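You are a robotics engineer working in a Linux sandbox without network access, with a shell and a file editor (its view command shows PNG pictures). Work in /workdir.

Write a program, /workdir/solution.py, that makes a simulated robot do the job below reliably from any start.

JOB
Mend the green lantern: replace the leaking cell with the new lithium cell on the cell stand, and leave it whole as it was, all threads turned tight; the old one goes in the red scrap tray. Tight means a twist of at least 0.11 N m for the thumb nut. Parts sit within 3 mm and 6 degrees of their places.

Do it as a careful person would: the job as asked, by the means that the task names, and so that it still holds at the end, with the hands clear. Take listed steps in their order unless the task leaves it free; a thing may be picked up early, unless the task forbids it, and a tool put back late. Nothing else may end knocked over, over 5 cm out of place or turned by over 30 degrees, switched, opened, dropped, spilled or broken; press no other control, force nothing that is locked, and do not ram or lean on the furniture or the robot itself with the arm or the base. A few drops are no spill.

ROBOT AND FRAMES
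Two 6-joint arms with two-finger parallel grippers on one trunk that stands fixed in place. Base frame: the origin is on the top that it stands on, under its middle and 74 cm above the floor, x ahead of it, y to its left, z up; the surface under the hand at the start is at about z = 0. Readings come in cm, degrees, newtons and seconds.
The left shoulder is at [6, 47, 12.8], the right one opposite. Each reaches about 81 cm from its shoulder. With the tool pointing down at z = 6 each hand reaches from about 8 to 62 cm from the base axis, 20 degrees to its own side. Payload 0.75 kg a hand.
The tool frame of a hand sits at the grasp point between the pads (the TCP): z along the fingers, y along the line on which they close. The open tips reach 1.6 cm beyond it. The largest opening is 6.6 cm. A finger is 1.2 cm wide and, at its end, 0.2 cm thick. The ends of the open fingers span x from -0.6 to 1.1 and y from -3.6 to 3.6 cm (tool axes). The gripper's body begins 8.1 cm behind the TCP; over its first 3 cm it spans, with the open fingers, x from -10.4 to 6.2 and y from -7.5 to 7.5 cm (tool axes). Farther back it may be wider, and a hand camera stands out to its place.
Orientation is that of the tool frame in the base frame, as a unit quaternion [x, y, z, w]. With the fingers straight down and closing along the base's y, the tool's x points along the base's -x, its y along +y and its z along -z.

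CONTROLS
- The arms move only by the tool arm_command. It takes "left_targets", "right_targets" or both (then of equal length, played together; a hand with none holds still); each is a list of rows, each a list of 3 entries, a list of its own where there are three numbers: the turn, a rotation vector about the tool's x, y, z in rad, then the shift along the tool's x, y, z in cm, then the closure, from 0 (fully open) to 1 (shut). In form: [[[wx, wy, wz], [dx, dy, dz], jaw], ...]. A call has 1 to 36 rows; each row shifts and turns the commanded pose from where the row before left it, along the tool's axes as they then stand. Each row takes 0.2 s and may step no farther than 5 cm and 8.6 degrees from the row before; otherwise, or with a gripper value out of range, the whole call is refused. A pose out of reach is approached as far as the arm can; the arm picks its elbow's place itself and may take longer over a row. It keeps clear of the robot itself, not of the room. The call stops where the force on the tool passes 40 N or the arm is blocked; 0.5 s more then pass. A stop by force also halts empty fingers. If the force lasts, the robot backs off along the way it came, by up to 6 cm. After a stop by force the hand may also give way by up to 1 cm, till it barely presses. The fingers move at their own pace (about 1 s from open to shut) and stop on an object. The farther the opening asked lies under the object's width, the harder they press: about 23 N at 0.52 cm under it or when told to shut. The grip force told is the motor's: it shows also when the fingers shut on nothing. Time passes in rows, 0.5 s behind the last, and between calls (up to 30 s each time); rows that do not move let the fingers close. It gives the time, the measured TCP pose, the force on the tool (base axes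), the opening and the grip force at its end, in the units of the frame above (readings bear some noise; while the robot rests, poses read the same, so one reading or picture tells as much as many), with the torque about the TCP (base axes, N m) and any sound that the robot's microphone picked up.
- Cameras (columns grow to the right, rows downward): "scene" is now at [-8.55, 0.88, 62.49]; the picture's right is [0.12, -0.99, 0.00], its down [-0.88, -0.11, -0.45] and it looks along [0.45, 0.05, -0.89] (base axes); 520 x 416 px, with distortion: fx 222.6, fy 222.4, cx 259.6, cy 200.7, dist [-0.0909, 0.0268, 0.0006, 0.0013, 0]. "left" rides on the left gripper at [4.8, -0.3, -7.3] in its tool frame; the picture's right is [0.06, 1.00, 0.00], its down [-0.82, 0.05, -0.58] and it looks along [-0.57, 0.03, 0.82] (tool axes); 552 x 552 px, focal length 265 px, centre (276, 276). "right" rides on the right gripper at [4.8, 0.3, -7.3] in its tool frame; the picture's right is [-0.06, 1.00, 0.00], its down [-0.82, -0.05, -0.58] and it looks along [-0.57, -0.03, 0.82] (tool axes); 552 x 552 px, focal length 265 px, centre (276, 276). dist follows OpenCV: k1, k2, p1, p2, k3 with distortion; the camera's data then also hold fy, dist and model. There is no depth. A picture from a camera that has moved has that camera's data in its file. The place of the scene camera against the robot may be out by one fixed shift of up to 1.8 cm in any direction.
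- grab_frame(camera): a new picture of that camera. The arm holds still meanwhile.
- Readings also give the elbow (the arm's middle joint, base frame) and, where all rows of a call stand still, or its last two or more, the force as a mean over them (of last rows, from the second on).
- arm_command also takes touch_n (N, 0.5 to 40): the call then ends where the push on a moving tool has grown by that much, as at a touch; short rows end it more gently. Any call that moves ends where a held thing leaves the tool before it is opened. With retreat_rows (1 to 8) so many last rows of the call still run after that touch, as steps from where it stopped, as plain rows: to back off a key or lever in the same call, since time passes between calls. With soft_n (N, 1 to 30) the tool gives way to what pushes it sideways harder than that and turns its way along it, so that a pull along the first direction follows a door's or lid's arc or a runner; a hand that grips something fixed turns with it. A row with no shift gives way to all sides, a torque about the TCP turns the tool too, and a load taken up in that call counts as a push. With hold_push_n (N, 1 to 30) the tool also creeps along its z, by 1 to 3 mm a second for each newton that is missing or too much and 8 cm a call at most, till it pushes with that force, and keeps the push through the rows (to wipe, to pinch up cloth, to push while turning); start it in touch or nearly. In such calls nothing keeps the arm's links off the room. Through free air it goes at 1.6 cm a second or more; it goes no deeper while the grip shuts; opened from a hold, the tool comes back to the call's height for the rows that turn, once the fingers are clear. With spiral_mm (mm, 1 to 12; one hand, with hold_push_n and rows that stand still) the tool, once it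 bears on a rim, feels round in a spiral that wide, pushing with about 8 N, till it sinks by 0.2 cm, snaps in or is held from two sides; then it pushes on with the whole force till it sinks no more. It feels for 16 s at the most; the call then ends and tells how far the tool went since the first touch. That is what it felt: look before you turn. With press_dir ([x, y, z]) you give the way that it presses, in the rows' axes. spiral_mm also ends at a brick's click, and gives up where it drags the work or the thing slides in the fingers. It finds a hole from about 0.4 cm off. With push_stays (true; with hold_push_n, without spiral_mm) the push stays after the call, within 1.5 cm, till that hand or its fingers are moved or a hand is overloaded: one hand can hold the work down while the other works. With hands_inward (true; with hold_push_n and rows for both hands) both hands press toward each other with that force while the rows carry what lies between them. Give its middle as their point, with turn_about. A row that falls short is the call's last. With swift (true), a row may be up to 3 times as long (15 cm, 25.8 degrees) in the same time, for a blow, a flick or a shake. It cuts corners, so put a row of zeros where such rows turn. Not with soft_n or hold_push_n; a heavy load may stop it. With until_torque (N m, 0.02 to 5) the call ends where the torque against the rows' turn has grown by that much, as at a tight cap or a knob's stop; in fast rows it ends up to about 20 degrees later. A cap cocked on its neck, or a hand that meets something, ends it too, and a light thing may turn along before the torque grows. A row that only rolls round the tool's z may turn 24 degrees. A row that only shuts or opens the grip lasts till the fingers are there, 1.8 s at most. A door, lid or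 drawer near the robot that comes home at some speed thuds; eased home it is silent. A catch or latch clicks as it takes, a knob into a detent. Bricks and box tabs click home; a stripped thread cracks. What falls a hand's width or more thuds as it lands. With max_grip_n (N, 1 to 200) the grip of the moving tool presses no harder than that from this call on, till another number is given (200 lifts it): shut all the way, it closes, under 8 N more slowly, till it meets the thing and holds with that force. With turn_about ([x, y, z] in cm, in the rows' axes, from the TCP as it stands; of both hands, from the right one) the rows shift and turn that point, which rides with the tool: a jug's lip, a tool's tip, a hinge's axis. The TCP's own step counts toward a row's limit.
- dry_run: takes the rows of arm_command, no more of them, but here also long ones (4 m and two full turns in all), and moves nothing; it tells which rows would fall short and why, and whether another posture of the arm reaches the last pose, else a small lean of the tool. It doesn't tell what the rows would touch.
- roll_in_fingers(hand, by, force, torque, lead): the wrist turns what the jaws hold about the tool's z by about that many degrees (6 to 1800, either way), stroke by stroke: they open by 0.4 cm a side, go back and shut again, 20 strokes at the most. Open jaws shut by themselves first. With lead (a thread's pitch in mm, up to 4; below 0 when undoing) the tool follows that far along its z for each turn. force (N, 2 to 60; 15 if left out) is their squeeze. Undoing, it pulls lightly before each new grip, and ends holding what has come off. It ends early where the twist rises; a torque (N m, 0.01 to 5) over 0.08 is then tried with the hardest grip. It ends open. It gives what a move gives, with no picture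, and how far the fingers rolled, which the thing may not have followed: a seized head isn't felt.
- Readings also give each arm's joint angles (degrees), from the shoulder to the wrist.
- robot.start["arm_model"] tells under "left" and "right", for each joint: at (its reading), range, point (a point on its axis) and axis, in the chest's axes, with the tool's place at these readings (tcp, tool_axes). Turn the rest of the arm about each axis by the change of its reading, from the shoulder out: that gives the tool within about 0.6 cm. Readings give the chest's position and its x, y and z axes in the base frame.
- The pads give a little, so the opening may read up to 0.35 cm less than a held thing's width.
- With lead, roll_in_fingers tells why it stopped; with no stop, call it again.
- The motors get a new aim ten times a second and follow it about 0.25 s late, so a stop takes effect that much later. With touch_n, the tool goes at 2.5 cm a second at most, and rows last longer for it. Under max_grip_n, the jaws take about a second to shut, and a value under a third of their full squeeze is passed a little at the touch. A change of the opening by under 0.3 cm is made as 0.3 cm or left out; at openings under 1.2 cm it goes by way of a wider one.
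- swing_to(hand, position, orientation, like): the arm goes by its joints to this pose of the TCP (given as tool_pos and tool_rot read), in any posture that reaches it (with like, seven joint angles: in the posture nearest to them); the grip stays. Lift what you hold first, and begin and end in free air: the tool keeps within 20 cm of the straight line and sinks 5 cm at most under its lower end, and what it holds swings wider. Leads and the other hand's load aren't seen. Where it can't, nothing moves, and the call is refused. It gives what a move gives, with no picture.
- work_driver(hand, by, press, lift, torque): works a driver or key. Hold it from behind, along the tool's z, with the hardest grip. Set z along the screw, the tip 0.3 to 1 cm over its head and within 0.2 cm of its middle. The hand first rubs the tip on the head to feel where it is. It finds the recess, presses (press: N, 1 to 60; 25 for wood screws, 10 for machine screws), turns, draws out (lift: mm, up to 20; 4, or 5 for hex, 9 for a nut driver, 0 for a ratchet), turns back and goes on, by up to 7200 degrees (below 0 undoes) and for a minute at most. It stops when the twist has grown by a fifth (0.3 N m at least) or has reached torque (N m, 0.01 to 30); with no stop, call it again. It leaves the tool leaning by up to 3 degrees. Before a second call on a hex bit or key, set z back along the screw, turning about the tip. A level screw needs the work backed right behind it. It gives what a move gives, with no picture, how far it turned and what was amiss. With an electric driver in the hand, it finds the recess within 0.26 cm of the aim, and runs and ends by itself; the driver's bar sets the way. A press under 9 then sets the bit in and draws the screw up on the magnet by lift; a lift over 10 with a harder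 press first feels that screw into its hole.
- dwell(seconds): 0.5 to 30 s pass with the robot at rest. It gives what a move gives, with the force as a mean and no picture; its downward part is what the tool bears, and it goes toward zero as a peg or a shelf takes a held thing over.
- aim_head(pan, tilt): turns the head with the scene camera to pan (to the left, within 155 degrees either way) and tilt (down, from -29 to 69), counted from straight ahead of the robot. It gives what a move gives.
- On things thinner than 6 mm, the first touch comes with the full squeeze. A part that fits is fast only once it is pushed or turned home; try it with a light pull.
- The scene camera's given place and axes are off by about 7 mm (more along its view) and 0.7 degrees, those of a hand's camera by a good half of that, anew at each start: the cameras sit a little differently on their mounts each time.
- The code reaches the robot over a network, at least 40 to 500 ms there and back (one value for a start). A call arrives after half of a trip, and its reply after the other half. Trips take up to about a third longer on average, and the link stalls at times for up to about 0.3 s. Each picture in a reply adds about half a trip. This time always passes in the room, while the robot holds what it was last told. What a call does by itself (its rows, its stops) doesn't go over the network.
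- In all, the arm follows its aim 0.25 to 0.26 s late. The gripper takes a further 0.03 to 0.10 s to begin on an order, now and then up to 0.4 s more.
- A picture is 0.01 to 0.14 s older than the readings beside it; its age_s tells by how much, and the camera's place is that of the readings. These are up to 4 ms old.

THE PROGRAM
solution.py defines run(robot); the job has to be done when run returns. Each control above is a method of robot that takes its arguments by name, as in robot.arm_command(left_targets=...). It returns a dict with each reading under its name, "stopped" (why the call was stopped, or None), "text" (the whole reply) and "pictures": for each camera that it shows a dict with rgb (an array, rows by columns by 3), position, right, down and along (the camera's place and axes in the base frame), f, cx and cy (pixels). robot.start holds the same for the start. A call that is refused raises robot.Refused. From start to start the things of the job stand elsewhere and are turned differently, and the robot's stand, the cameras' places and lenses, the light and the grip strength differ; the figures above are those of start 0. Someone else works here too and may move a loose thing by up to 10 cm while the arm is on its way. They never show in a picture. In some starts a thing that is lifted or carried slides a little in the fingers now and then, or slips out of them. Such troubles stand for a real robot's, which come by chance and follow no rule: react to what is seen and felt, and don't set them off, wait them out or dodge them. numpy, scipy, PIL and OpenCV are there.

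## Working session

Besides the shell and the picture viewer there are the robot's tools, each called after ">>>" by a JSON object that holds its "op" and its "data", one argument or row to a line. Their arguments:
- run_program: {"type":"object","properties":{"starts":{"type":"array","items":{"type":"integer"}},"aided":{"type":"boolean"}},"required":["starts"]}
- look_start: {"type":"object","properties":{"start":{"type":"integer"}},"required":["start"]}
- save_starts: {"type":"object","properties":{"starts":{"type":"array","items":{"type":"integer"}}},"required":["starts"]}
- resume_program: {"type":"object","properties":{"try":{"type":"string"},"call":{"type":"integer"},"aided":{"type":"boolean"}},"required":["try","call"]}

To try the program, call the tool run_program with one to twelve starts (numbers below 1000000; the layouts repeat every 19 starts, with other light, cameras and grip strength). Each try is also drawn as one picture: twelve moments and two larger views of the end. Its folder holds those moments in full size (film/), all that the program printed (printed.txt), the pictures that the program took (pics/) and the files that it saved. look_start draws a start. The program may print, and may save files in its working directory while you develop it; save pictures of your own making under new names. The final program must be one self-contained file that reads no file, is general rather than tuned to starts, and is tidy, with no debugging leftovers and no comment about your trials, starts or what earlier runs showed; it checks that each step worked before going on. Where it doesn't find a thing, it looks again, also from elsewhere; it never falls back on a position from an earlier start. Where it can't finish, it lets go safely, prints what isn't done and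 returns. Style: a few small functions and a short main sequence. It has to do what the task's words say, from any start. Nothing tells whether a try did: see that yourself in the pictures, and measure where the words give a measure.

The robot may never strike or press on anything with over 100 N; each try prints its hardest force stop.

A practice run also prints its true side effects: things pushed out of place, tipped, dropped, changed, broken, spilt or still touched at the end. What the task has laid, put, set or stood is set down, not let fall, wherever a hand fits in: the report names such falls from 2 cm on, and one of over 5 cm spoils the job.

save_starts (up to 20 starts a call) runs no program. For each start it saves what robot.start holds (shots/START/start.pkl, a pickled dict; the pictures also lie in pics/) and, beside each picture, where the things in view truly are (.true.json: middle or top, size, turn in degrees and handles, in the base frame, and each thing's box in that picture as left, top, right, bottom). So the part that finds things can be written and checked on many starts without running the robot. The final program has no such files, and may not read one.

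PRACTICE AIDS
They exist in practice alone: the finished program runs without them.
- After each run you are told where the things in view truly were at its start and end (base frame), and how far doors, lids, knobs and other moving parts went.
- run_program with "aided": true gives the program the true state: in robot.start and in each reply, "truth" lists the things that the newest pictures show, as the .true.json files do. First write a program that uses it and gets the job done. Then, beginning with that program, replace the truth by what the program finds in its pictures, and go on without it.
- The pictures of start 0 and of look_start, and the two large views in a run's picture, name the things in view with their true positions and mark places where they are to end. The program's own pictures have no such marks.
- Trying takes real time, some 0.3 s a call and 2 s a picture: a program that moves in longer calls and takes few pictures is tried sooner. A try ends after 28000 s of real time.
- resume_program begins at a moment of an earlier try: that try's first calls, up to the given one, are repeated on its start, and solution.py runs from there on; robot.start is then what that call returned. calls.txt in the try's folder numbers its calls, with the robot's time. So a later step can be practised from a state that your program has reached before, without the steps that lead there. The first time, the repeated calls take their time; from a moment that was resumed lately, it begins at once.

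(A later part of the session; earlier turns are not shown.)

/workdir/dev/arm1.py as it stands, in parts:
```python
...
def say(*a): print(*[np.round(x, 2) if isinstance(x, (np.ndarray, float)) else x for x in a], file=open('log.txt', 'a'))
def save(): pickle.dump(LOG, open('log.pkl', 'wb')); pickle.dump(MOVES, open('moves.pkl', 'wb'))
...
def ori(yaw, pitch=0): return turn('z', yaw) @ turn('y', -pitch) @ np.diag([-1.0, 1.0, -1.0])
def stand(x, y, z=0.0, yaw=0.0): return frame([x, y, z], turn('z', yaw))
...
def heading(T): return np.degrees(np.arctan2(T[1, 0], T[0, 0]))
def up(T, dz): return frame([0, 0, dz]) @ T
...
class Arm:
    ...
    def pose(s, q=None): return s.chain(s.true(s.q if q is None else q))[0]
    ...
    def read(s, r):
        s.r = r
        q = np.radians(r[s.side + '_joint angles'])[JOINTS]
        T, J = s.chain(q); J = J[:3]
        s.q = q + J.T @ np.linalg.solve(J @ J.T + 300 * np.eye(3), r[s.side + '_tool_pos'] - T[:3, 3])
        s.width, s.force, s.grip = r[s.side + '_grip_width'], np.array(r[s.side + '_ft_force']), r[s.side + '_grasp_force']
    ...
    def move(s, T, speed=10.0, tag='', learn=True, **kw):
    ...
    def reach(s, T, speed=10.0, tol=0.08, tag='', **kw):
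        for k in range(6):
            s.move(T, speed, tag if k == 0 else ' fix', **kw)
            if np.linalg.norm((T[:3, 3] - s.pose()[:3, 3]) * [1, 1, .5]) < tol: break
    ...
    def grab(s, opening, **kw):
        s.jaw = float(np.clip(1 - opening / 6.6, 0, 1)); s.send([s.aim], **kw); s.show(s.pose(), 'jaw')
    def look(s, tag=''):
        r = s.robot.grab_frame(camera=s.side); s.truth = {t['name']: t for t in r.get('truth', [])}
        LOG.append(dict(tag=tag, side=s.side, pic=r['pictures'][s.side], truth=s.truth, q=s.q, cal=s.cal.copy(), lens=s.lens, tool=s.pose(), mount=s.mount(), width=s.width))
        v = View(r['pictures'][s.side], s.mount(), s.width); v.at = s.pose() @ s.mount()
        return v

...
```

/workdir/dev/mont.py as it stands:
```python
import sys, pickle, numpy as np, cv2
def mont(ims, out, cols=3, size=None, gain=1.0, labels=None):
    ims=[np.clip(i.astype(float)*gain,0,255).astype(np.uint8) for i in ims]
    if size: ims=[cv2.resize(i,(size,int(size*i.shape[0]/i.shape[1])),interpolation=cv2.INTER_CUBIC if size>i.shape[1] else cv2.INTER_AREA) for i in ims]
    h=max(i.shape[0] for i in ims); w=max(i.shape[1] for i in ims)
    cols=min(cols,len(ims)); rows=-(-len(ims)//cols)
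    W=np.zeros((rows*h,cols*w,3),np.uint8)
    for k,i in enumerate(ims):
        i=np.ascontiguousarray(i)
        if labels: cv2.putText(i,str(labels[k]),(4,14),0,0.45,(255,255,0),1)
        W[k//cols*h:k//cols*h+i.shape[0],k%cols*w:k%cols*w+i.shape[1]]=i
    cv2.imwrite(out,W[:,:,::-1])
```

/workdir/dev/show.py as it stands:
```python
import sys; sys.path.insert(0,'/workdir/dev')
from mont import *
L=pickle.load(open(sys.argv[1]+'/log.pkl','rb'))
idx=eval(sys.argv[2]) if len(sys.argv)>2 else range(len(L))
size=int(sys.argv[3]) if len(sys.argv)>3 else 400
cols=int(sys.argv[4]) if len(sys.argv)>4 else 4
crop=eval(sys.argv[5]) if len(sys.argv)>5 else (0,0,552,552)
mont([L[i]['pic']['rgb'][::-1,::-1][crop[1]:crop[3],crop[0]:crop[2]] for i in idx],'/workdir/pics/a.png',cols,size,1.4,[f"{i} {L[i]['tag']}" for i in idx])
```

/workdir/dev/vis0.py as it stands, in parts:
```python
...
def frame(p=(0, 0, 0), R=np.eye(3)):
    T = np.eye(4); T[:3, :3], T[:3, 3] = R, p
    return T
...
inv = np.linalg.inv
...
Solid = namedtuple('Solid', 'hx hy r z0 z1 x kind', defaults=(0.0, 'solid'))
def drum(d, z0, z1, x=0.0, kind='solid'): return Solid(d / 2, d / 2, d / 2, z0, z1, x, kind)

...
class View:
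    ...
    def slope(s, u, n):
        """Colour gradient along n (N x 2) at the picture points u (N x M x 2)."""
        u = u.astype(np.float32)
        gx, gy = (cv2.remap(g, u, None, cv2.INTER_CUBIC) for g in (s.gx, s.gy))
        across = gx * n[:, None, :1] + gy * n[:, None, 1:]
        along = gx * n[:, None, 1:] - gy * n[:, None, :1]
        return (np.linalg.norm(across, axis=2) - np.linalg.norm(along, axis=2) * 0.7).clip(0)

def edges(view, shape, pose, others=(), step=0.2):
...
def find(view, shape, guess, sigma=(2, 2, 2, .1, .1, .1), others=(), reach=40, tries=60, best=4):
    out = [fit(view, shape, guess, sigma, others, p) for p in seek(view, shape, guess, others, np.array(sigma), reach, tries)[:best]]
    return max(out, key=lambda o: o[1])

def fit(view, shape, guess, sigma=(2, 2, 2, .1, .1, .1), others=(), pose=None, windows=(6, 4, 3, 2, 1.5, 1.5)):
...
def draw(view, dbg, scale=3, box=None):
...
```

View /workdir/pics/a.png

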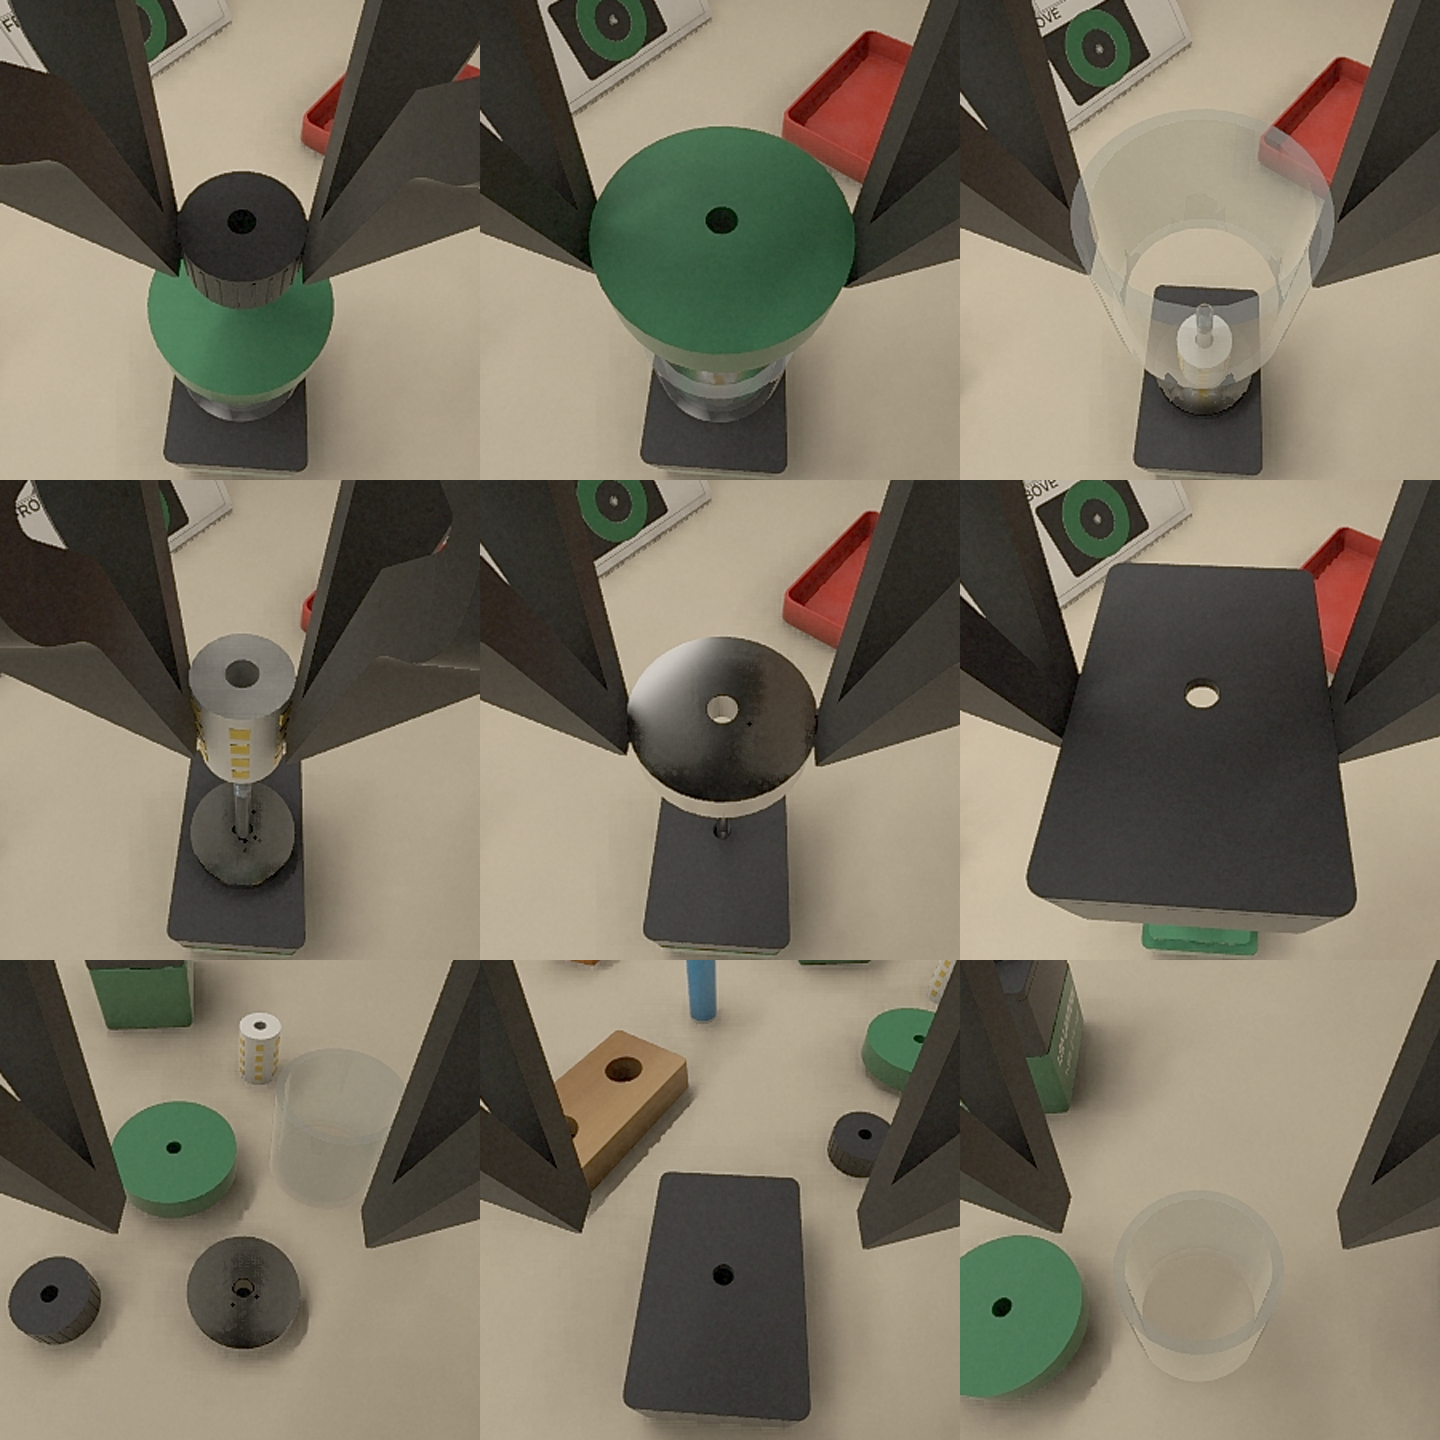

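```bash
cd /workdir && cat > dev/dims.py <<'EOF'
import sys; sys.path.insert(0,'/workdir/dev')
exec(open('/workdir/dev/vis0.py').read()); exec(open('/workdir/dev/arm1.py').read())
def view(l):
    v=View(l['pic'],l['mount'],l['width']); v.at=l['tool']@l['mount']; return v
def score(v,shape,pose):
    P,u,n,ids=edges(v,shape,pose,(),0.1)
    return np.tanh(v.slope(u[:,None],n)[:,0]/0.15).sum()
def tune(make,p,views,guesses,sigma=(.5,.5,.5,.02,.02,.1),rounds=3):
    poses=[find(v,make(**p),inv(v.at)@g,sigma,reach=20,tries=20)[0] for v,g in zip(views,guesses)]
    for it in range(rounds):
        for k in p:
            ds=np.arange(-6,7)*(0.04 if it==0 else 0.012)
            sc=np.array([np.mean([np.mean(np.tanh(v.slope(*(lambda e:(e[1][:,None],e[2]))(edges(v,make(**{**p,k:p[k]+d}),q,(),0.15)))[:,0]/0.15)) for v,q in zip(views,poses)]) for d in ds])
            w=np.clip(sc-np.percentile(sc,60),0,None)**2; p[k]=round(p[k]+(w@ds)/w.sum(),3)
        out=[fit(v,make(**p),inv(v.at)@g,sigma,(),q,(2,1.5,1.5)) for v,g,q in zip(views,guesses,poses)]
        poses=[o[0] for o in out]
    print({k:float(x) for k,x in p.items()},np.round([o[1] for o in out],2))
    for v,q in zip(views,poses): W=v.at@q; print('   ',W[:3,3].round(2),W[:3,2].round(3),round(heading(W),1))
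    return [draw(v,[o[2]]) for v,o in zip(views,out)]
EOF
cat > dev/t5.py <<'EOF'
exec(open('/workdir/dev/dims.py').read())
from mont import mont
L=pickle.load(open('/workdir/runs/015_start0/log.pkl','rb'))
W=stand(30.25,0.68,0,-56)
def base(r=.5,sx=3.85,sy=2.45,sr=.3,sz=5.,rod=.6,top=15.15,off=2.1,h=4.2):
    return [Solid(4.2,2.8,r,0,h),Solid(sx,sy,sr,h,sz),drum(rod,sz,top),drum(1.8,sz,7.1,off),drum(1.8,sz,7.1,-off)]
ims=tune(base,dict(r=.4,sx=3.85,sy=2.45,sr=.3,sz=5.,rod=.6,top=15.15,off=2.1,h=4.2),[view(L[i]) for i in (30,32,33,34,35,36)],[W]*6)
for i,mk,p,h in ((3,lambda m:[drum(3,0,1.6),drum(m,0,1.6,kind='mouth')],dict(m=.7),2.15),(8,lambda m,d:[drum(5.8,d,2),drum(m,0,2,kind='mouth')],dict(m=.8,d=.6),2.2),(18,lambda m:[drum(2.2,0,3.3),drum(m,0,3.3,kind='mouth')],dict(m=.8),2.8),
   (23,lambda m:[drum(4.5,0,1),drum(m,0,1,kind='mouth')],dict(m=.8),1.9),(28,lambda m,r:[Solid(4.2,2.8,r,0,3.4),drum(m,0,3.4,kind='mouth')],dict(m=.8,r=.4),3.6),(13,lambda m,d:[drum(d,0,5),drum(m,0,5,kind='mouth')],dict(m=4.75,d=5.35),4.5)):
    ims+=tune(mk,p,[view(L[i])],[L[i]['tool']@inv(frame([0,0,h],ori(0)))],(.3,.3,.3,.03,.03,.03))
mont([cv2.resize(i[::-1,::-1],(380,380),interpolation=cv2.INTER_AREA) for i in ims],'/workdir/pics/a.png',4)
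EOF
python3 dev/t5.py
```

```text
{'r': 0.319, 'sx': 3.82, 'sy': 2.414, 'sr': 0.337, 'sz': 4.817, 'rod': 0.553, 'top': 15.334, 'off': 2.14, 'h': 4.214} [0.81 0.8  0.8  0.79 0.77 0.8 ]
    [30.32  0.63 -0.14] [-0.006  0.004  1.   ] -55.5
    [30.25  0.5  -0.13] [0.003 0.008 1.   ] -55.7
    [30.37  0.65 -0.16] [-0.01  -0.003  1.   ] -56.0
    [30.42  0.47 -0.04] [-0.011  0.013  1.   ] -55.5
    [30.39  0.67 -0.15] [ 0.001 -0.001  1.   ] -55.5
    [30.15  0.42 -0.08] [0.01  0.014 1.   ] -55.4
{'m': 0.666} [0.97]
    [30.29  0.58 16.71] [0.012 0.003 1.   ] -55.7
{'m': 0.717, 'd': 0.586} [0.92]
    [30.22  0.61 16.32] [0.001 0.    1.   ] -55.5
{'m': 0.714} [0.99]
    [30.22  0.63 16.99] [-0.002 -0.001  1.   ] -55.6
{'m': 0.725} [0.91]
    [30.29  0.58 16.69] [-0.005 -0.009  1.   ] -55.6
{'m': 0.827, 'r': 0.418} [0.96]
    [30.24  0.67 16.81] [-0.004  0.004  1.   ] -55.7
{'m': 4.662, 'd': 5.377} [0.78]
    [30.25  0.67 16.8 ] [0.003 0.008 1.   ] -55.8
```

View /workdir/pics/a.png

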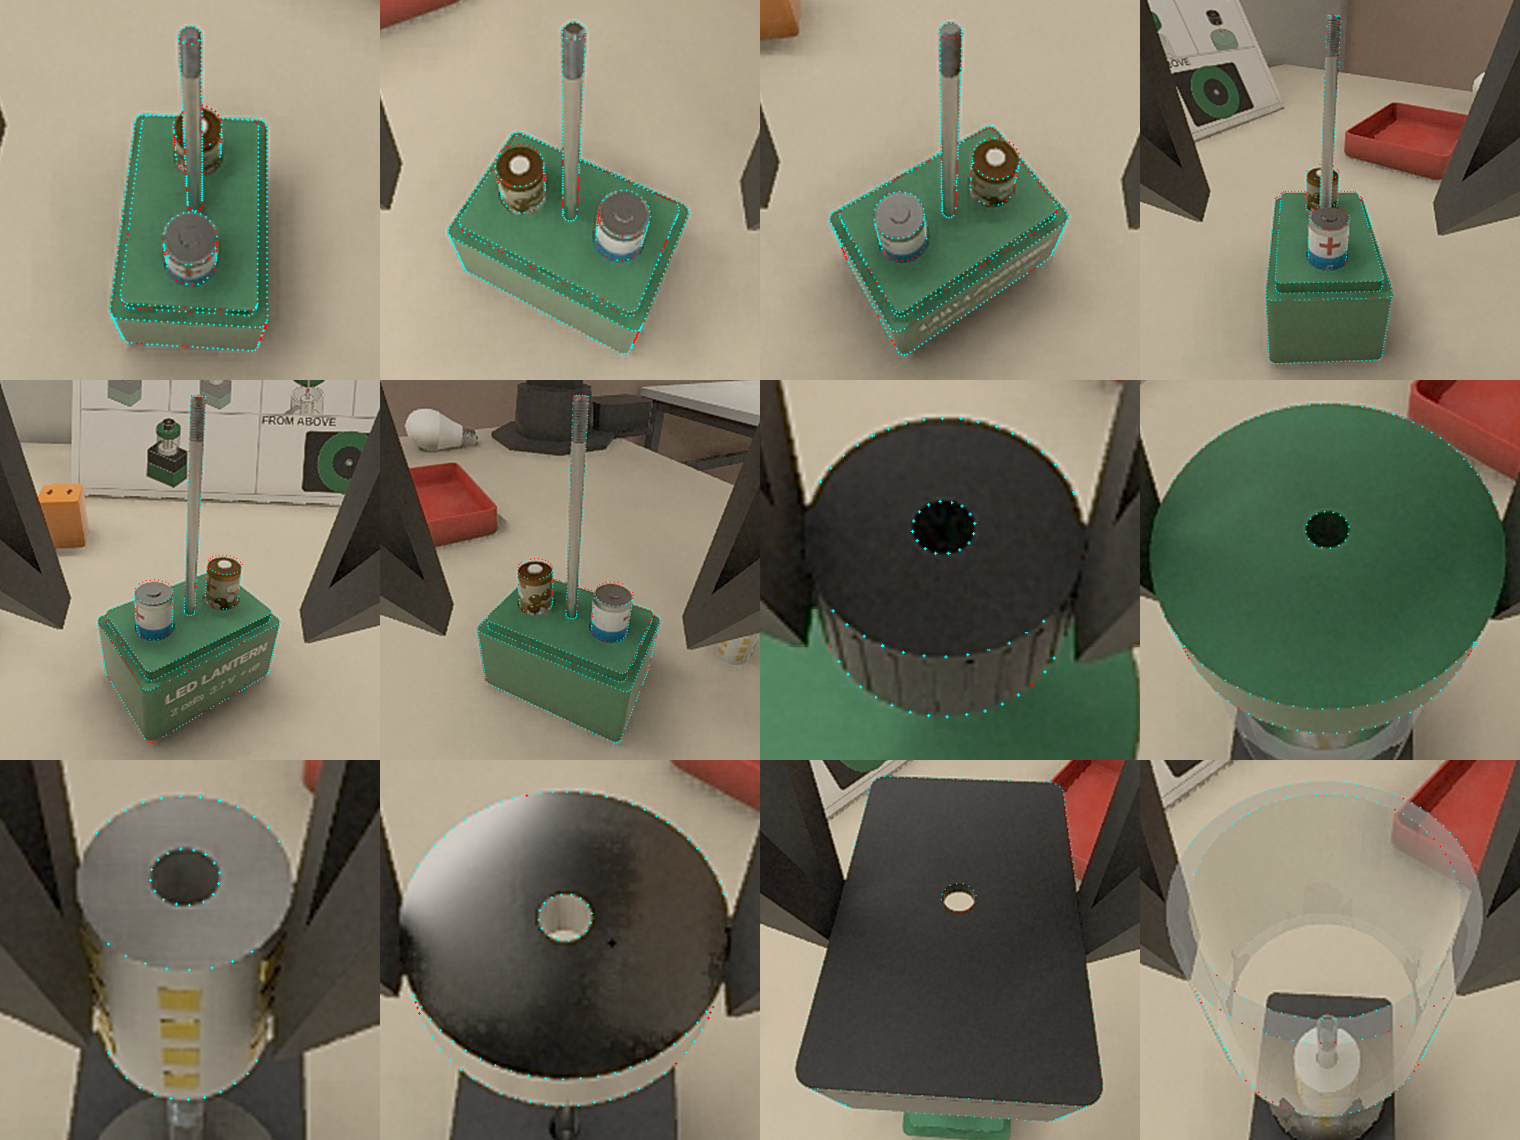

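```bash
cd /workdir && cat > dev/e11.py <<'EOF'
def run(robot):
    try: main(robot)
    finally: save()
def main(robot):
    old = pickle.load(open('/workdir/runs/014_start0/log.pkl', 'rb'))[-1]
    st = pickle.load(open('/workdir/shots/0/start.pkl', 'rb'))
    robot.start['arm_model'] = st['arm_model']
    A = Arm(robot, 'left'); A.cal, A.lens = old['cal'], old['lens']; A.jaw = 1 - 4.5 / 6.6; A.mid[:] = 0
    B = Arm(robot, 'right'); B.move(frame([28, -18, 17], ori(80, 50)))
    A.move(up(A.pose(), 4)); A.grab(6.6)
    az = np.degrees(np.arctan2(1 - 47, 30.4 - 6))
    W = stand(30.25, 0.62, 0, -55.6)
    G = W @ frame([0, 0, 16.75], ori(0))
    A.grab(4.5); A.reach(up(G, 2)); A.reach(G, 4); A.grab(0, max_grip_n=15); A.move(up(G, 3), 3)
    A.move(frame([20, 20, 19], ori(az))); A.reach(frame([20, 20, 2.7], ori(az))); A.move(frame([20, 20, 2.0], ori(az)), 2, learn=False); A.grab(6.6); A.move(frame([20, 20, 19], ori(az)))
    G = W @ frame([0, 0, 7.7], ori(0))
    A.reach(up(G, 10)); A.look('above'); A.reach(G, 4); A.grab(0, max_grip_n=25); A.look('held'); B.look('side')
    P = ('cell cover', 'reflector disc', 'diode tower', 'lantern globe', 'lantern hood', 'lantern base')
    def both(tag):
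        A.look(tag); B.look(tag); t = {**A.truth, **B.truth}
        say('   truth', tag, *[(t[n]['centre'], t[n]['tilt']) if n in t else None for n in P])
    A.move(up(G, 12), 3); both('lifted')
    A.move(up(G, 12) @ frame([5, 0, 0])); both('aside')
    A.move(up(G, 12) @ frame([-9, 0, 0])); both('beyond')
    for d in ((0, 0), (0.1, 0), (0, 0.1), (0.17, 0), (0, 0.17), (0.25, 0), (0, 0.25)):
        H = G @ frame([*d, 0])
        A.reach(up(H, 9.2)) if d != (0, 0) else (A.reach(up(H, 12)), A.reach(up(H, 9.2), 3))
        A.move(up(H, 6), 1.5, learn=False); both('in %s %s' % d)
        A.move(up(G, 1), 3, learn=False); both('down')
        A.move(up(G, 9.2), 3)
EOF
cat dev/vis0.py dev/arm1.py dev/e11.py > solution.py
```

```text
(no output)
```

>>> {"op": "resume_program", "data": {
  "try": "014_start0",
  "call": 141,
  "aided": true
}}

```text
start 0: the program crashed; ended at 373 s after 42 calls; force stops 0; side effects: ln cover is still touched; picture: runs/016_start0/film.png
truly, at the start (base frame, cm): lantern base middle [29.8, 1.1, 7.6], turned -91.0 degrees; lithium cell middle [32.4, 14.2, 3.3], turned -135.0 degrees; cell cover middle [29.8, 1.1, 5.9], turned -91.0 degrees; reflector disc middle [29.8, 1.1, 8.1], turned -91.0 degrees; diode tower middle [29.8, 1.1, 10.3], turned -91.0 degrees; lantern globe middle [29.8, 1.1, 10.1], turned -91.0 degrees; lantern hood middle [29.8, 1.1, 13.0], turned -91.0 degrees; thumb nut middle [29.8, 1.1, 14.8], turned -91.0 degrees; red scrap tray top [32.5, -25.0, 0.4], turned -90.0 degrees; scrap tray middle [32.5, -25.0, 1.4], turned -90.0 degrees; travel adapter middle [45.0, 12.0, 2.3], turned -82.0 degrees; cell stand middle [32.0, 25.0, 1.0], turned -90.0 degrees; leaflet middle [63.1,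 -7.1, 13.3], turned -91.0 degrees; light bulb middle [25.0, -48.0, 2.9], turned -8.0 degrees
truly, at the end (base frame, cm): lantern base middle [29.6, 0.5, 7.6], turned -55.0 degrees; lithium cell middle [28.5, 2.2, 3.8], turned -56.0 degrees; lithium cell middle [32.4, 14.2, 3.3], turned -135.0 degrees; cell cover middle [26.7, 4.7, 17.7], turned -56.0 degrees; reflector disc middle [26.7, 4.7, 19.9], turned -55.0 degrees; diode tower middle [26.7, 4.6, 22.0], turned -55.0 degrees; lantern globe middle [26.8, 4.7, 21.9], turned -56.0 degrees; lantern hood middle [26.7, 4.7, 24.8], turned -55.0 degrees; thumb nut middle [19.3, 19.9, 0.8], turned 117.0 degrees; leaking cell middle [30.8, -1.3, 3.8], turned -55.0 degrees; red scrap tray top [32.5, -25.0, 0.4], turned -90.0 degrees; scrap tray middle [32.5, -25.0, 1.4], turned -90.0 degrees; travel adapter middle [45.0, 12.0, 2.3], turned -82.0 degrees; cell stand middle [32.0, 25.0, 1.0], turned -90.0 degrees; light bulb middle [25.0, -48.0, 2.9], turned -8.0 degrees; leaflet middle [63.1, -7.1, 13.3], turned -91.0 degrees
Traceback (most recent call last):
  File "solution.py", line 359, in run
    try: main(robot)
         ~~~~^^^^^^^
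  File "solution.py", line 381, in main
    A.move(up(G, 12) @ frame([-9, 0, 0])); both('beyond')
    ~~~~~~^^^^^^^^^^^^^^^^^^^^^^^^^^^^^^^
  File "solution.py", line 261, in move
    n = int(1.7 + max(np.linalg.norm(T[:3, 3] - A[:3, 3]) / speed, np.linalg.norm((goal - s.q)[[0, 3, 4, 5]]) / np.radians(min(25, 4 * speed))) / 0.2)
                                                                                   ~~~~~^~~~~
TypeError: unsupported operand type(s) for -: 'NoneType' and 'float'
```

```bash
cd /workdir && tail -n +18 runs/016_start0/log.txt | grep -v -A0 "fix.*XX" | cut -c1-200 | head -70; python3 dev/show.py runs/016_start0 "[0,1,2,3,4,5,7,10,12,14,18,22]" 380 4
```

```text
l  fix [20.  20.   2.7] err [0.04 0.01 0.06] [ 0.  -0.2 -0.3] F [-1.9  0.9 -1.3] w 2.9 13.2 
l  [20. 20.  2.] err [ 0.09 -0.04  0.26] [ 0.1 -0.4  0.2] F [-0.9  1.5  0.2] w 2.9 13.5 
l jaw [20.17 19.98  2.29] err [0. 0. 0.] [ 0. -0.  0.] F [0.2 1.4 0.2] w 6.61 0.1 
l  [20. 20. 19.] err [0.01 0.18 0.1 ] [ 0.1 -0.   0.2] F [ 0.7 -0.4 -0.4] w 6.61 0.0 
l  [30.25  0.62 17.7 ] err [-0.41 -0.22 -0.07] [-0.2  0.3  0. ] F [0.  0.4 0.3] w 6.61 0.1 
l  fix [30.25  0.62 17.7 ] err [-0.14 -0.15 -0.26] [ 0.1  0.2 -0.1] F [ 3.3 -6.1  3.2] w 6.61 0.0 
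l  fix [30.25  0.62 17.7 ] err [-0.11 -0.03 -0.26] [-0.1  0.4 -0.2] F [ 3.2 -4.7  1.4] w 6.61 0.1 
l  fix [30.25  0.62 17.7 ] err [-0.1  -0.02 -0.15] [-0.   0.   0.2] F [-0.1  1.1 -1.4] w 6.61 0.1 
l  fix [30.25  0.62 17.7 ] err [-0.18  0.03  0.11] [-0.   0.2  0. ] F [ 1.8 -1.9  0. ] w 6.61 0.1 
l  fix [30.25  0.62 17.7 ] err [-0.12 -0.01 -0.07] [-0.  0.  0.] F [ 1.  -1.6  0.6] w 6.61 0.1 
l  [30.25  0.62  7.7 ] err [ 0.13  0.15 -0.04] [0.1 0.2 0.2] F [-0.2 -0.1 -0.6] w 6.61 0.1 
l  fix [30.25  0.62  7.7 ] err [-0.24 -0.14  0.02] [ 0.1 -0.1  0.2] F [-0.5 -0.1 -0.5] w 6.61 0.1 
l  fix [30.25  0.62  7.7 ] err [ 0.08 -0.06  0.1 ] [ 0.1 -0.1 -0.2] F [ 1.1 -1.7 -0.4] w 6.61 0.1 
l  fix [30.25  0.62  7.7 ] err [-0.03 -0.05  0.03] [-0.  -0.  -0.1] F [ 1.4 -0.7 -0.4] w 6.61 0.0 
l jaw [30.23  0.56  7.74] err [0. 0. 0.] [-0. -0. -0.] F [ 1.6 -3.2  0.4] w 5.49 22.5 
l  [30.25  0.62 19.7 ] err [ 0.07  0.16 -0.1 ] [-0.   0.2  0. ] F [ 3.2 -5.4  0.6] w 5.49 23.0 
   truth lifted ([29.7, 0.7, 17.7], 0) ([29.7, 0.6, 19.9], 0) ([29.7, 0.6, 22.0], 0) ([29.8, 0.6, 21.9], 0) ([29.7, 0.6, 24.8], 0) ([29.6, 0.5, 7.6], 0)
l  [27.43  4.75 19.7 ] err [-0.05  0.09 -0.21] [-0.2  0.3  0.1] F [-1.3  1.2 -3.4] w 5.49 23.0 
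   truth aside ([26.7, 4.7, 17.7], 0) ([26.7, 4.7, 19.9], 0) ([26.7, 4.6, 22.0], 0) ([26.8, 4.7, 21.9], 0) ([26.7, 4.7, 24.8], 0) ([29.6, 0.5, 7.6], 0)Traceback (most recent call last):
  File "/workdir/dev/show.py", line 8, in <module>
    mont([L[i]['pic']['rgb'][::-1,::-1][crop[1]:crop[3],crop[0]:crop[2]] for i in idx],'/workdir/pics/a.png',cols,size,1.4,[f"{i} {L[i]['tag']}" for i in idx])
          ~^^^
IndexError: list index out of range
```

View /workdir/pics/a.png

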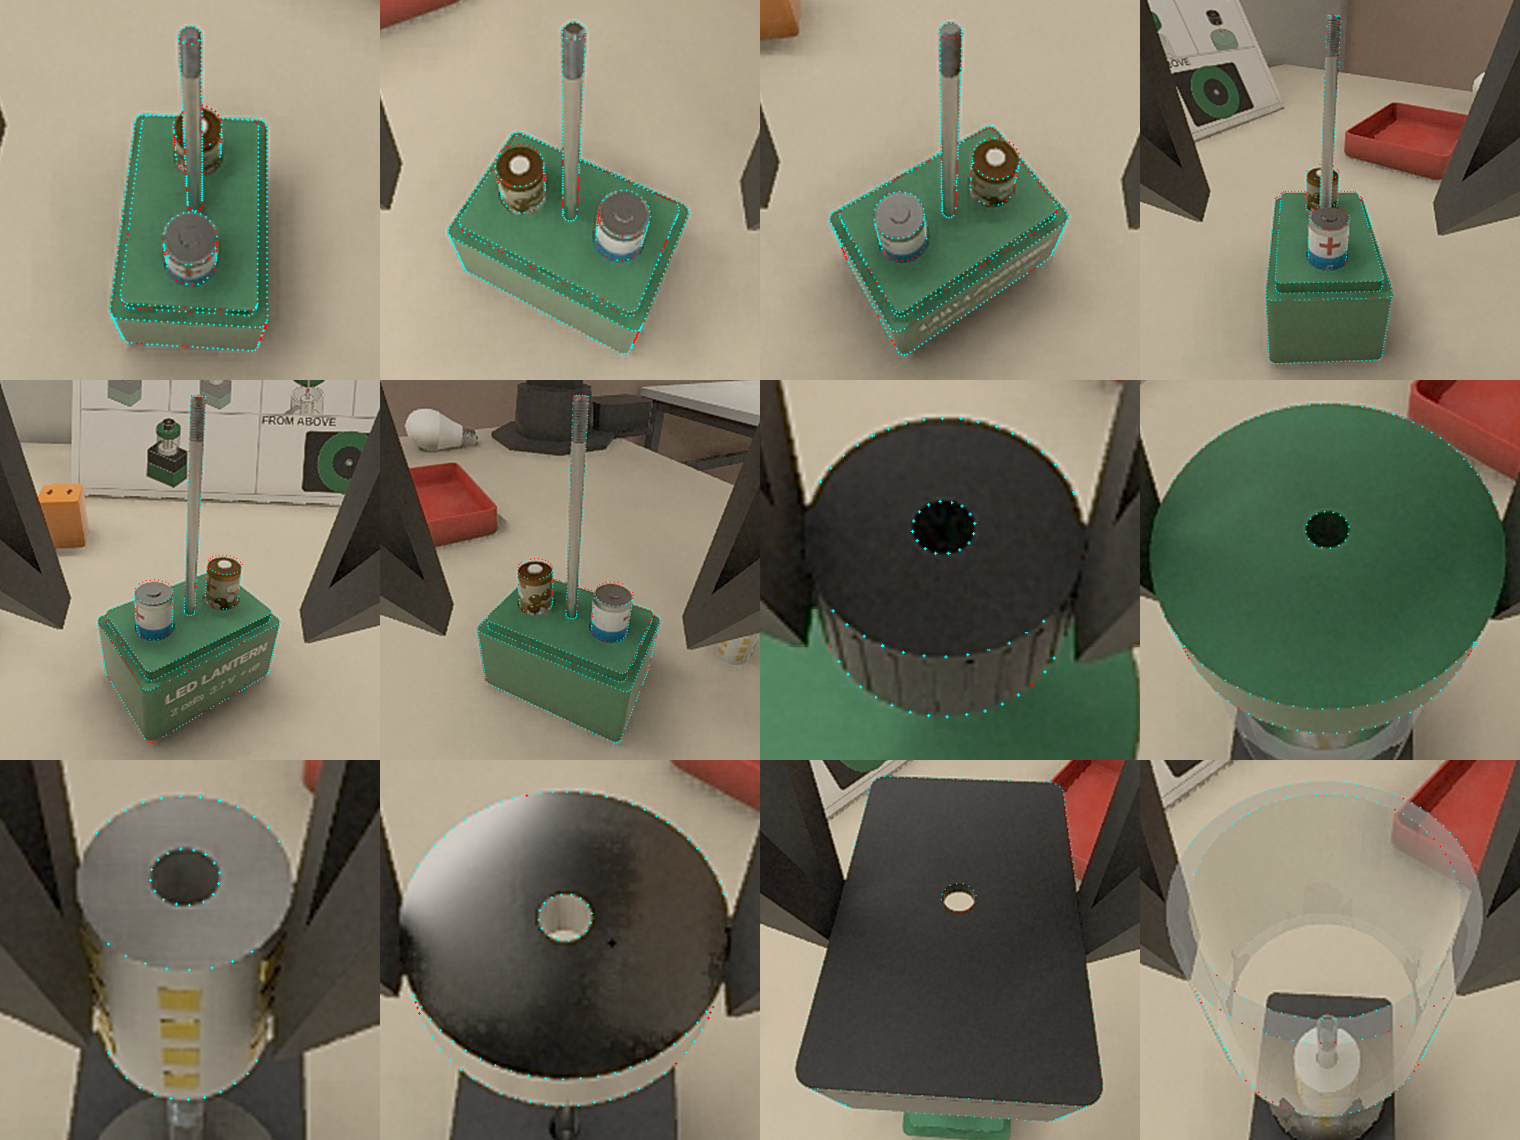

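```bash
cd /workdir && sed -i "s/frame(\[-9, 0, 0\])/frame([0, 7, 0])/" dev/e11.py && cat dev/vis0.py dev/arm1.py dev/e11.py > solution.py
```

```text
(no output)
```

>>> {"op": "resume_program", "data": {
  "try": "014_start0",
  "call": 141,
  "aided": true
}}

```text
start 0: the program ran to its end; ended at 493 s after 111 calls; force stops 0; side effects: ln cover is still touched; picture: runs/017_start0/film.png
truly, at the start (base frame, cm): lantern base middle [29.8, 1.1, 7.6], turned -91.0 degrees; lithium cell middle [32.4, 14.2, 3.3], turned -135.0 degrees; cell cover middle [29.8, 1.1, 5.9], turned -91.0 degrees; reflector disc middle [29.8, 1.1, 8.1], turned -91.0 degrees; diode tower middle [29.8, 1.1, 10.3], turned -91.0 degrees; lantern globe middle [29.8, 1.1, 10.1], turned -91.0 degrees; lantern hood middle [29.8, 1.1, 13.0], turned -91.0 degrees; thumb nut middle [29.8, 1.1, 14.8], turned -91.0 degrees; red scrap tray top [32.5, -25.0, 0.4], turned -90.0 degrees; scrap tray middle [32.5, -25.0, 1.4], turned -90.0 degrees; travel adapter middle [45.0, 12.0, 2.3], turned -82.0 degrees; cell stand middle [32.0, 25.0, 1.0], turned -90.0 degrees; leaflet middle [63.1, -7.1, 13.3], turned -91.0 degrees; light bulb middle [25.0, -48.0, 2.9], turned -8.0 degrees
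truly, at the end (base frame, cm): lantern base middle [29.7, 0.4, 7.6], turned -55.0 degrees; lithium cell middle [28.5, 2.1, 3.8], turned -55.0 degrees; lithium cell middle [32.4, 14.2, 3.3], turned -135.0 degrees; cell cover middle [29.6, 0.2, 15.0], turned -55.0 degrees; reflector disc middle [29.5, 0.4, 17.2], turned -56.0 degrees; diode tower middle [29.5, 0.4, 19.4], turned -57.0 degrees; lantern globe middle [29.3, 0.7, 19.2], turned -56.0 degrees; lantern hood middle [28.7, 1.8, 22.6], turned -58.0 degrees; thumb nut middle [19.3, 19.7, 0.8], turned 118.0 degrees; leaking cell middle [30.9, -1.3, 3.8], turned -55.0 degrees; red scrap tray top [32.5, -25.0, 0.4], turned -90.0 degrees; scrap tray middle [32.5, -25.0, 1.4], turned -90.0 degrees; travel adapter middle [45.0, 12.0, 2.3], turned -82.0 degrees; cell stand middle [32.0, 25.0, 1.0], turned -90.0 degrees; light bulb middle [25.0, -48.0, 2.9], turned -8.0 degrees; leaflet middle [63.1, -7.1, 13.3], turned -91.0 degrees
```

```bash
cd /workdir && sed -n '/beyond/,$p' runs/017_start0/log.txt | awk '/fix/{last=$0; next} {if(last!="")print last; last=""; print}' | cut -c1-190 | head -70; python3 dev/show.py runs/017_start0 "[0,1,2,3,4,5,7,10,12,14,22,30]" 380 4
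```

```text
   truth beyond ([35.7, 4.4, 17.9], 0) ([35.7, 4.5, 20.1], 0) ([35.7, 4.4, 22.2], 0) ([35.7, 4.4, 22.1], 0) ([35.7, 4.5, 25.0], 0) ([29.7, 0.5, 7.6], 0)
l  [30.25  0.62 19.7 ] err [-0.24  0.11  0.55] [ 0.  -0.5  0.4] F [-4.3  7.3 -4.5] w 5.53 23.0 
l  fix [30.25  0.62 19.7 ] err [ 0.08  0.04 -0.  ] [ 0.  -0.3 -0. ] F [ 0.5 -0.7 -1.5] w 5.53 22.9 
l  [30.25  0.62 16.9 ] err [-0.13 -0.02 -0.29] [-0.1  0.4  0.2] F [-0.7 -0.5 -1.7] w 5.53 23.0 
l  fix [30.25  0.62 16.9 ] err [-0.03 -0.02  0.12] [-0.  -0.1 -0.2] F [-0.1  0.8 -2. ] w 5.53 23.1 
l  [30.25  0.62 13.7 ] err [0.09 0.03 0.02] [ 0.1  0.2 -0. ] F [-2.2  4.4 -3.8] w 5.53 23.4 
   truth in 0 0 ([29.7, 0.5, 11.9], 0) ([29.7, 0.5, 14.1], 0) ([29.7, 0.5, 16.2], 0) ([29.8, 0.5, 16.1], 0) ([29.8, 0.5, 19.0], 0) ([29.7, 0.5, 7.6], 0)
l  [30.25  0.62  8.7 ] err [ 0.05 -0.09 -0.01] [-0.   0.2  0.1] F [-0.9 -0.8 -1.1] w 5.53 23.3 
   truth down ([29.7, 0.4, 6.8], 0) ([29.7, 0.4, 9.0], 0) ([29.6, 0.4, 11.1], 0) ([29.8, 0.3, 11.0], 0) ([29.7, 0.4, 13.9], 0) ([29.7, 0.5, 7.6], 0)
l  [30.25  0.62 16.9 ] err [-0.   -0.01 -0.06] [-0.   0.1 -0.2] F [-0.1  0.8 -1.1] w 5.53 23.4 
l  [30.19  0.7  16.9 ] err [ 0.1  -0.07 -0.14] [-0.  -0.   0.1] F [ 0.4 -1.8 -0.8] w 5.53 22.9 
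l  fix [30.19  0.7  16.9 ] err [ 0.01 -0.01 -0.06] [ 0.1  0.1 -0.1] F [ 1.5 -3.  -0.6] w 5.53 22.9 
l  [30.19  0.7  13.7 ] err [ 0.   -0.04  0.78] [-0.1 -0.8 -0. ] F [ 0.3 -0.9 -0.8] w 5.53 22.9 
   truth in 0.1 0 ([29.6, 0.5, 12.6], 1) ([29.6, 0.5, 14.8], 1) ([29.5, 0.5, 16.9], 1) ([29.7, 0.5, 16.8], 1) ([29.5, 0.6, 19.7], 1) ([29.7, 0.5, 7.6], 0)
l  [30.25  0.62  8.7 ] err [ 0.11 -0.02  0.15] [-0.   0.   0.1] F [ 0.  -0.2 -2.3] w 5.53 22.6 
   truth down ([29.7, 0.5, 7.0], 0) ([29.7, 0.4, 9.2], 0) ([29.7, 0.4, 11.3], 0) ([29.8, 0.4, 11.2], 0) ([29.7, 0.4, 14.1], 0) ([29.7, 0.5, 7.6], 0)
l  [30.25  0.62 16.9 ] err [-0.02  0.02  0.06] [-0.   0.1  0.1] F [ 2.6 -6.4  1. ] w 5.53 22.9 
l  [30.33  0.68 16.9 ] err [ 0.1   0.06 -0.01] [-0.   0.   0.1] F [ 2.1 -5.   0. ] w 5.53 23.1 
l  fix [30.33  0.68 16.9 ] err [-0.05 -0.02  0.01] [-0. -0.  0.] F [ 3.1 -5.7  1.1] w 5.53 23.0 
l  [30.33  0.68 13.7 ] err [-0.02  0.06  0.3 ] [ 0.2  0.  -0. ] F [-0.9  1.8 -2. ] w 5.53 23.3 
   truth in 0 0.1 ([29.7, 0.5, 12.1], 0) ([29.7, 0.5, 14.3], 0) ([29.7, 0.5, 16.5], 0) ([29.8, 0.5, 16.3], 0) ([29.7, 0.6, 19.2], 0) ([29.7, 0.5, 7.6], 0)
l  [30.25  0.62  8.7 ] err [-0.01 -0.11  0.09] [-0.1 -0.2  0. ] F [ 0.1  0.3 -1. ] w 5.53 22.8 
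   truth down ([29.6, 0.4, 6.9], 0) ([29.6, 0.4, 9.1], 0) ([29.6, 0.4, 11.2], 0) ([29.7, 0.3, 11.1], 0) ([29.6, 0.4, 14.0], 0) ([29.7, 0.5, 7.6], 0)
l  [30.25  0.62 16.9 ] err [-0.11  0.09 -0.08] [ 0.1  0.2 -0.1] F [-1.1  2.8 -4.4] w 5.53 23.3 
l  [30.15  0.76 16.9 ] err [ 0.04 -0.01 -0.02] [ 0.  -0.3 -0.1] F [ 2.9 -4.2  1.2] w 5.53 22.9 
l  [30.15  0.76 13.7 ] err [0.01 0.01 0.06] [-0.   0.   0.2] F [ 0.9 -0.7 -2.1] w 5.53 22.9 
   truth in 0.17 0 ([29.6, 0.6, 11.9], 0) ([29.6, 0.6, 14.1], 0) ([29.6, 0.6, 16.2], 0) ([29.6, 0.6, 16.1], 0) ([29.6, 0.7, 19.0], 0) ([29.6, 0.5, 7.6], 0)
l  [30.25  0.62  8.7 ] err [ 0.07 -0.07  0.24] [-0.   0.2 -0. ] F [-2.5  4.2 -2.9] w 5.53 22.5 
   truth down ([29.7, 0.4, 7.1], 0) ([29.7, 0.4, 9.3], 0) ([29.7, 0.4, 11.4], 0) ([29.8, 0.4, 11.3], 0) ([29.7, 0.4, 14.2], 0) ([29.7, 0.5, 7.6], 0)
l  [30.25  0.62 16.9 ] err [ 0.05 -0.06  0.18] [ 0.1 -0.1 -0.2] F [ 2.6 -4.8  0.4] w 5.53 23.1 
l  [30.39  0.72 16.9 ] err [ 0.06 -0.05 -0.16] [-0.1  0.  -0.2] F [ 3.8 -6.4  0.3] w 5.53 22.8 
l  fix [30.39  0.72 16.9 ] err [-0.01  0.04 -0.09] [-0.   0.3  0.1] F [-1.6  3.3 -3.1] w 5.53 22.8 
l  [30.39  0.72 13.7 ] err [0.01 0.07 2.07] [ 0.2 -2.   0.2] F [-2.4  4.3  4.6] w 5.53 22.7 
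   truth in 0 0.17 ([29.8, 0.6, 13.9], 2) ([29.7, 0.7, 16.1], 2) ([29.7, 0.8, 18.2], 2) ([29.8, 0.7, 18.1], 2) ([29.7, 0.9, 21.0], 2) ([29.7, 0.5, 7.6], 0)
l  [30.25  0.62  8.7 ] err [-0.05 -0.09  0.33] [ 0.1 -0.2  0. ] F [ 0.9 -1.3 -0.9] w 5.53 22.8 
   truth down ([29.6, 0.4, 7.1], 1) ([29.6, 0.4, 9.3], 1) ([29.6, 0.4, 11.5], 1) ([29.7, 0.4, 11.3], 1) ([29.6, 0.5, 14.2], 1) ([29.7, 0.4, 7.6], 0)
l  [30.25  0.62 16.9 ] err [-0.02  0.01  0.15] [-0.  -0.3  0. ] F [ 3.3 -5.4  0.7] w 5.53 23.4 
l  [30.11  0.83 16.9 ] err [-0.03  0.07  0.15] [-0.1 -0.2  0. ] F [ 3.1 -5.7  0.5] w 5.53 22.9 
l  fix [30.11  0.83 16.9 ] err [-0.04  0.01 -0.03] [-0.  -0.   0.1] F [ 2.1 -4.2  0.3] w 5.53 22.7 
l  [30.11  0.83 13.7 ] err [ 0.05 -0.09  1.98] [ 0.3 -2.  -0. ] F [-0.4  0.3 13. ] w 5.53 23.0 
   truth in 0.25 0 ([29.6, 0.5, 13.9], 5) ([29.5, 0.7, 16.0], 5) ([29.4, 0.9, 18.2], 5) ([29.5, 0.8, 18.0], 5) ([29.3, 1.1, 20.9], 5) ([29.7, 0.4, 7.6], 0)
l  [30.25  0.62  8.7 ] err [ 0.08 -0.2   1.11] [ 0.2 -0.9 -0. ] F [ 0.4 -2.  11.5] w 5.53 23.3 
   truth down ([29.8, 0.2, 8.0], 6) ([29.7, 0.4, 10.2], 6) ([29.7, 0.4, 12.4], 3) ([29.5, 0.6, 12.2], 6) ([29.1, 1.3, 16.2], 1) ([29.7, 0.4, 7.6], 0)
l  [30.25  0.62 16.9 ] err [-0.05  0.1   0.07] [-0.   0.2  0.1] F [-2.4  4.3 -3.5] w 5.53 22.8 
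l  [30.46  0.76 16.9 ] err [-0.01  0.01 -0.19] [-0.   0.1  0.1] F [ 0.5 -1.7 -2. ] w 5.53 22.8 
l  fix [30.46  0.76 16.9 ] err [-0.03 -0.    0.  ] [0.1 0.1 0. ] F [-2.2  2.7 -3. ] w 5.53 23.1 
l  [30.46  0.76 13.7 ] err [-0.01 -0.15  1.15] [ 0.2 -1.2  0.2] F [-2.8  2.8 -1.2] w 5.49 22.5 
   truth in 0 0.25 ([29.9, 0.4, 13.1], 8) ([29.7, 0.6, 15.3], 8) ([29.6, 0.8, 17.4], 8) ([29.6, 0.9, 17.2], 8) ([29.3, 1.5, 20.5], 2) ([29.7, 0.4, 7.6], 0)
l  [30.25  0.62  8.7 ] err [ 0.2  -0.17  1.09] [ 0.2 -0.8 -0.1] F [ 1.   0.5 11.7] w 5.49 22.5 
   truth down ([29.9, 0.2, 8.0], 7) ([29.7, 0.4, 10.2], 7) ([29.7, 0.4, 12.5], 3) ([29.6, 0.7, 12.2], 7) ([29.1, 1.6, 16.2], 1) ([29.7, 0.4, 7.6], 0)
l  [30.25  0.62 16.9 ] err [-0.07 -0.19 -0.13] [-0.1 -0.1  0.1] F [-1.2  1.4 -2.8] w 5.49 22.6 
```

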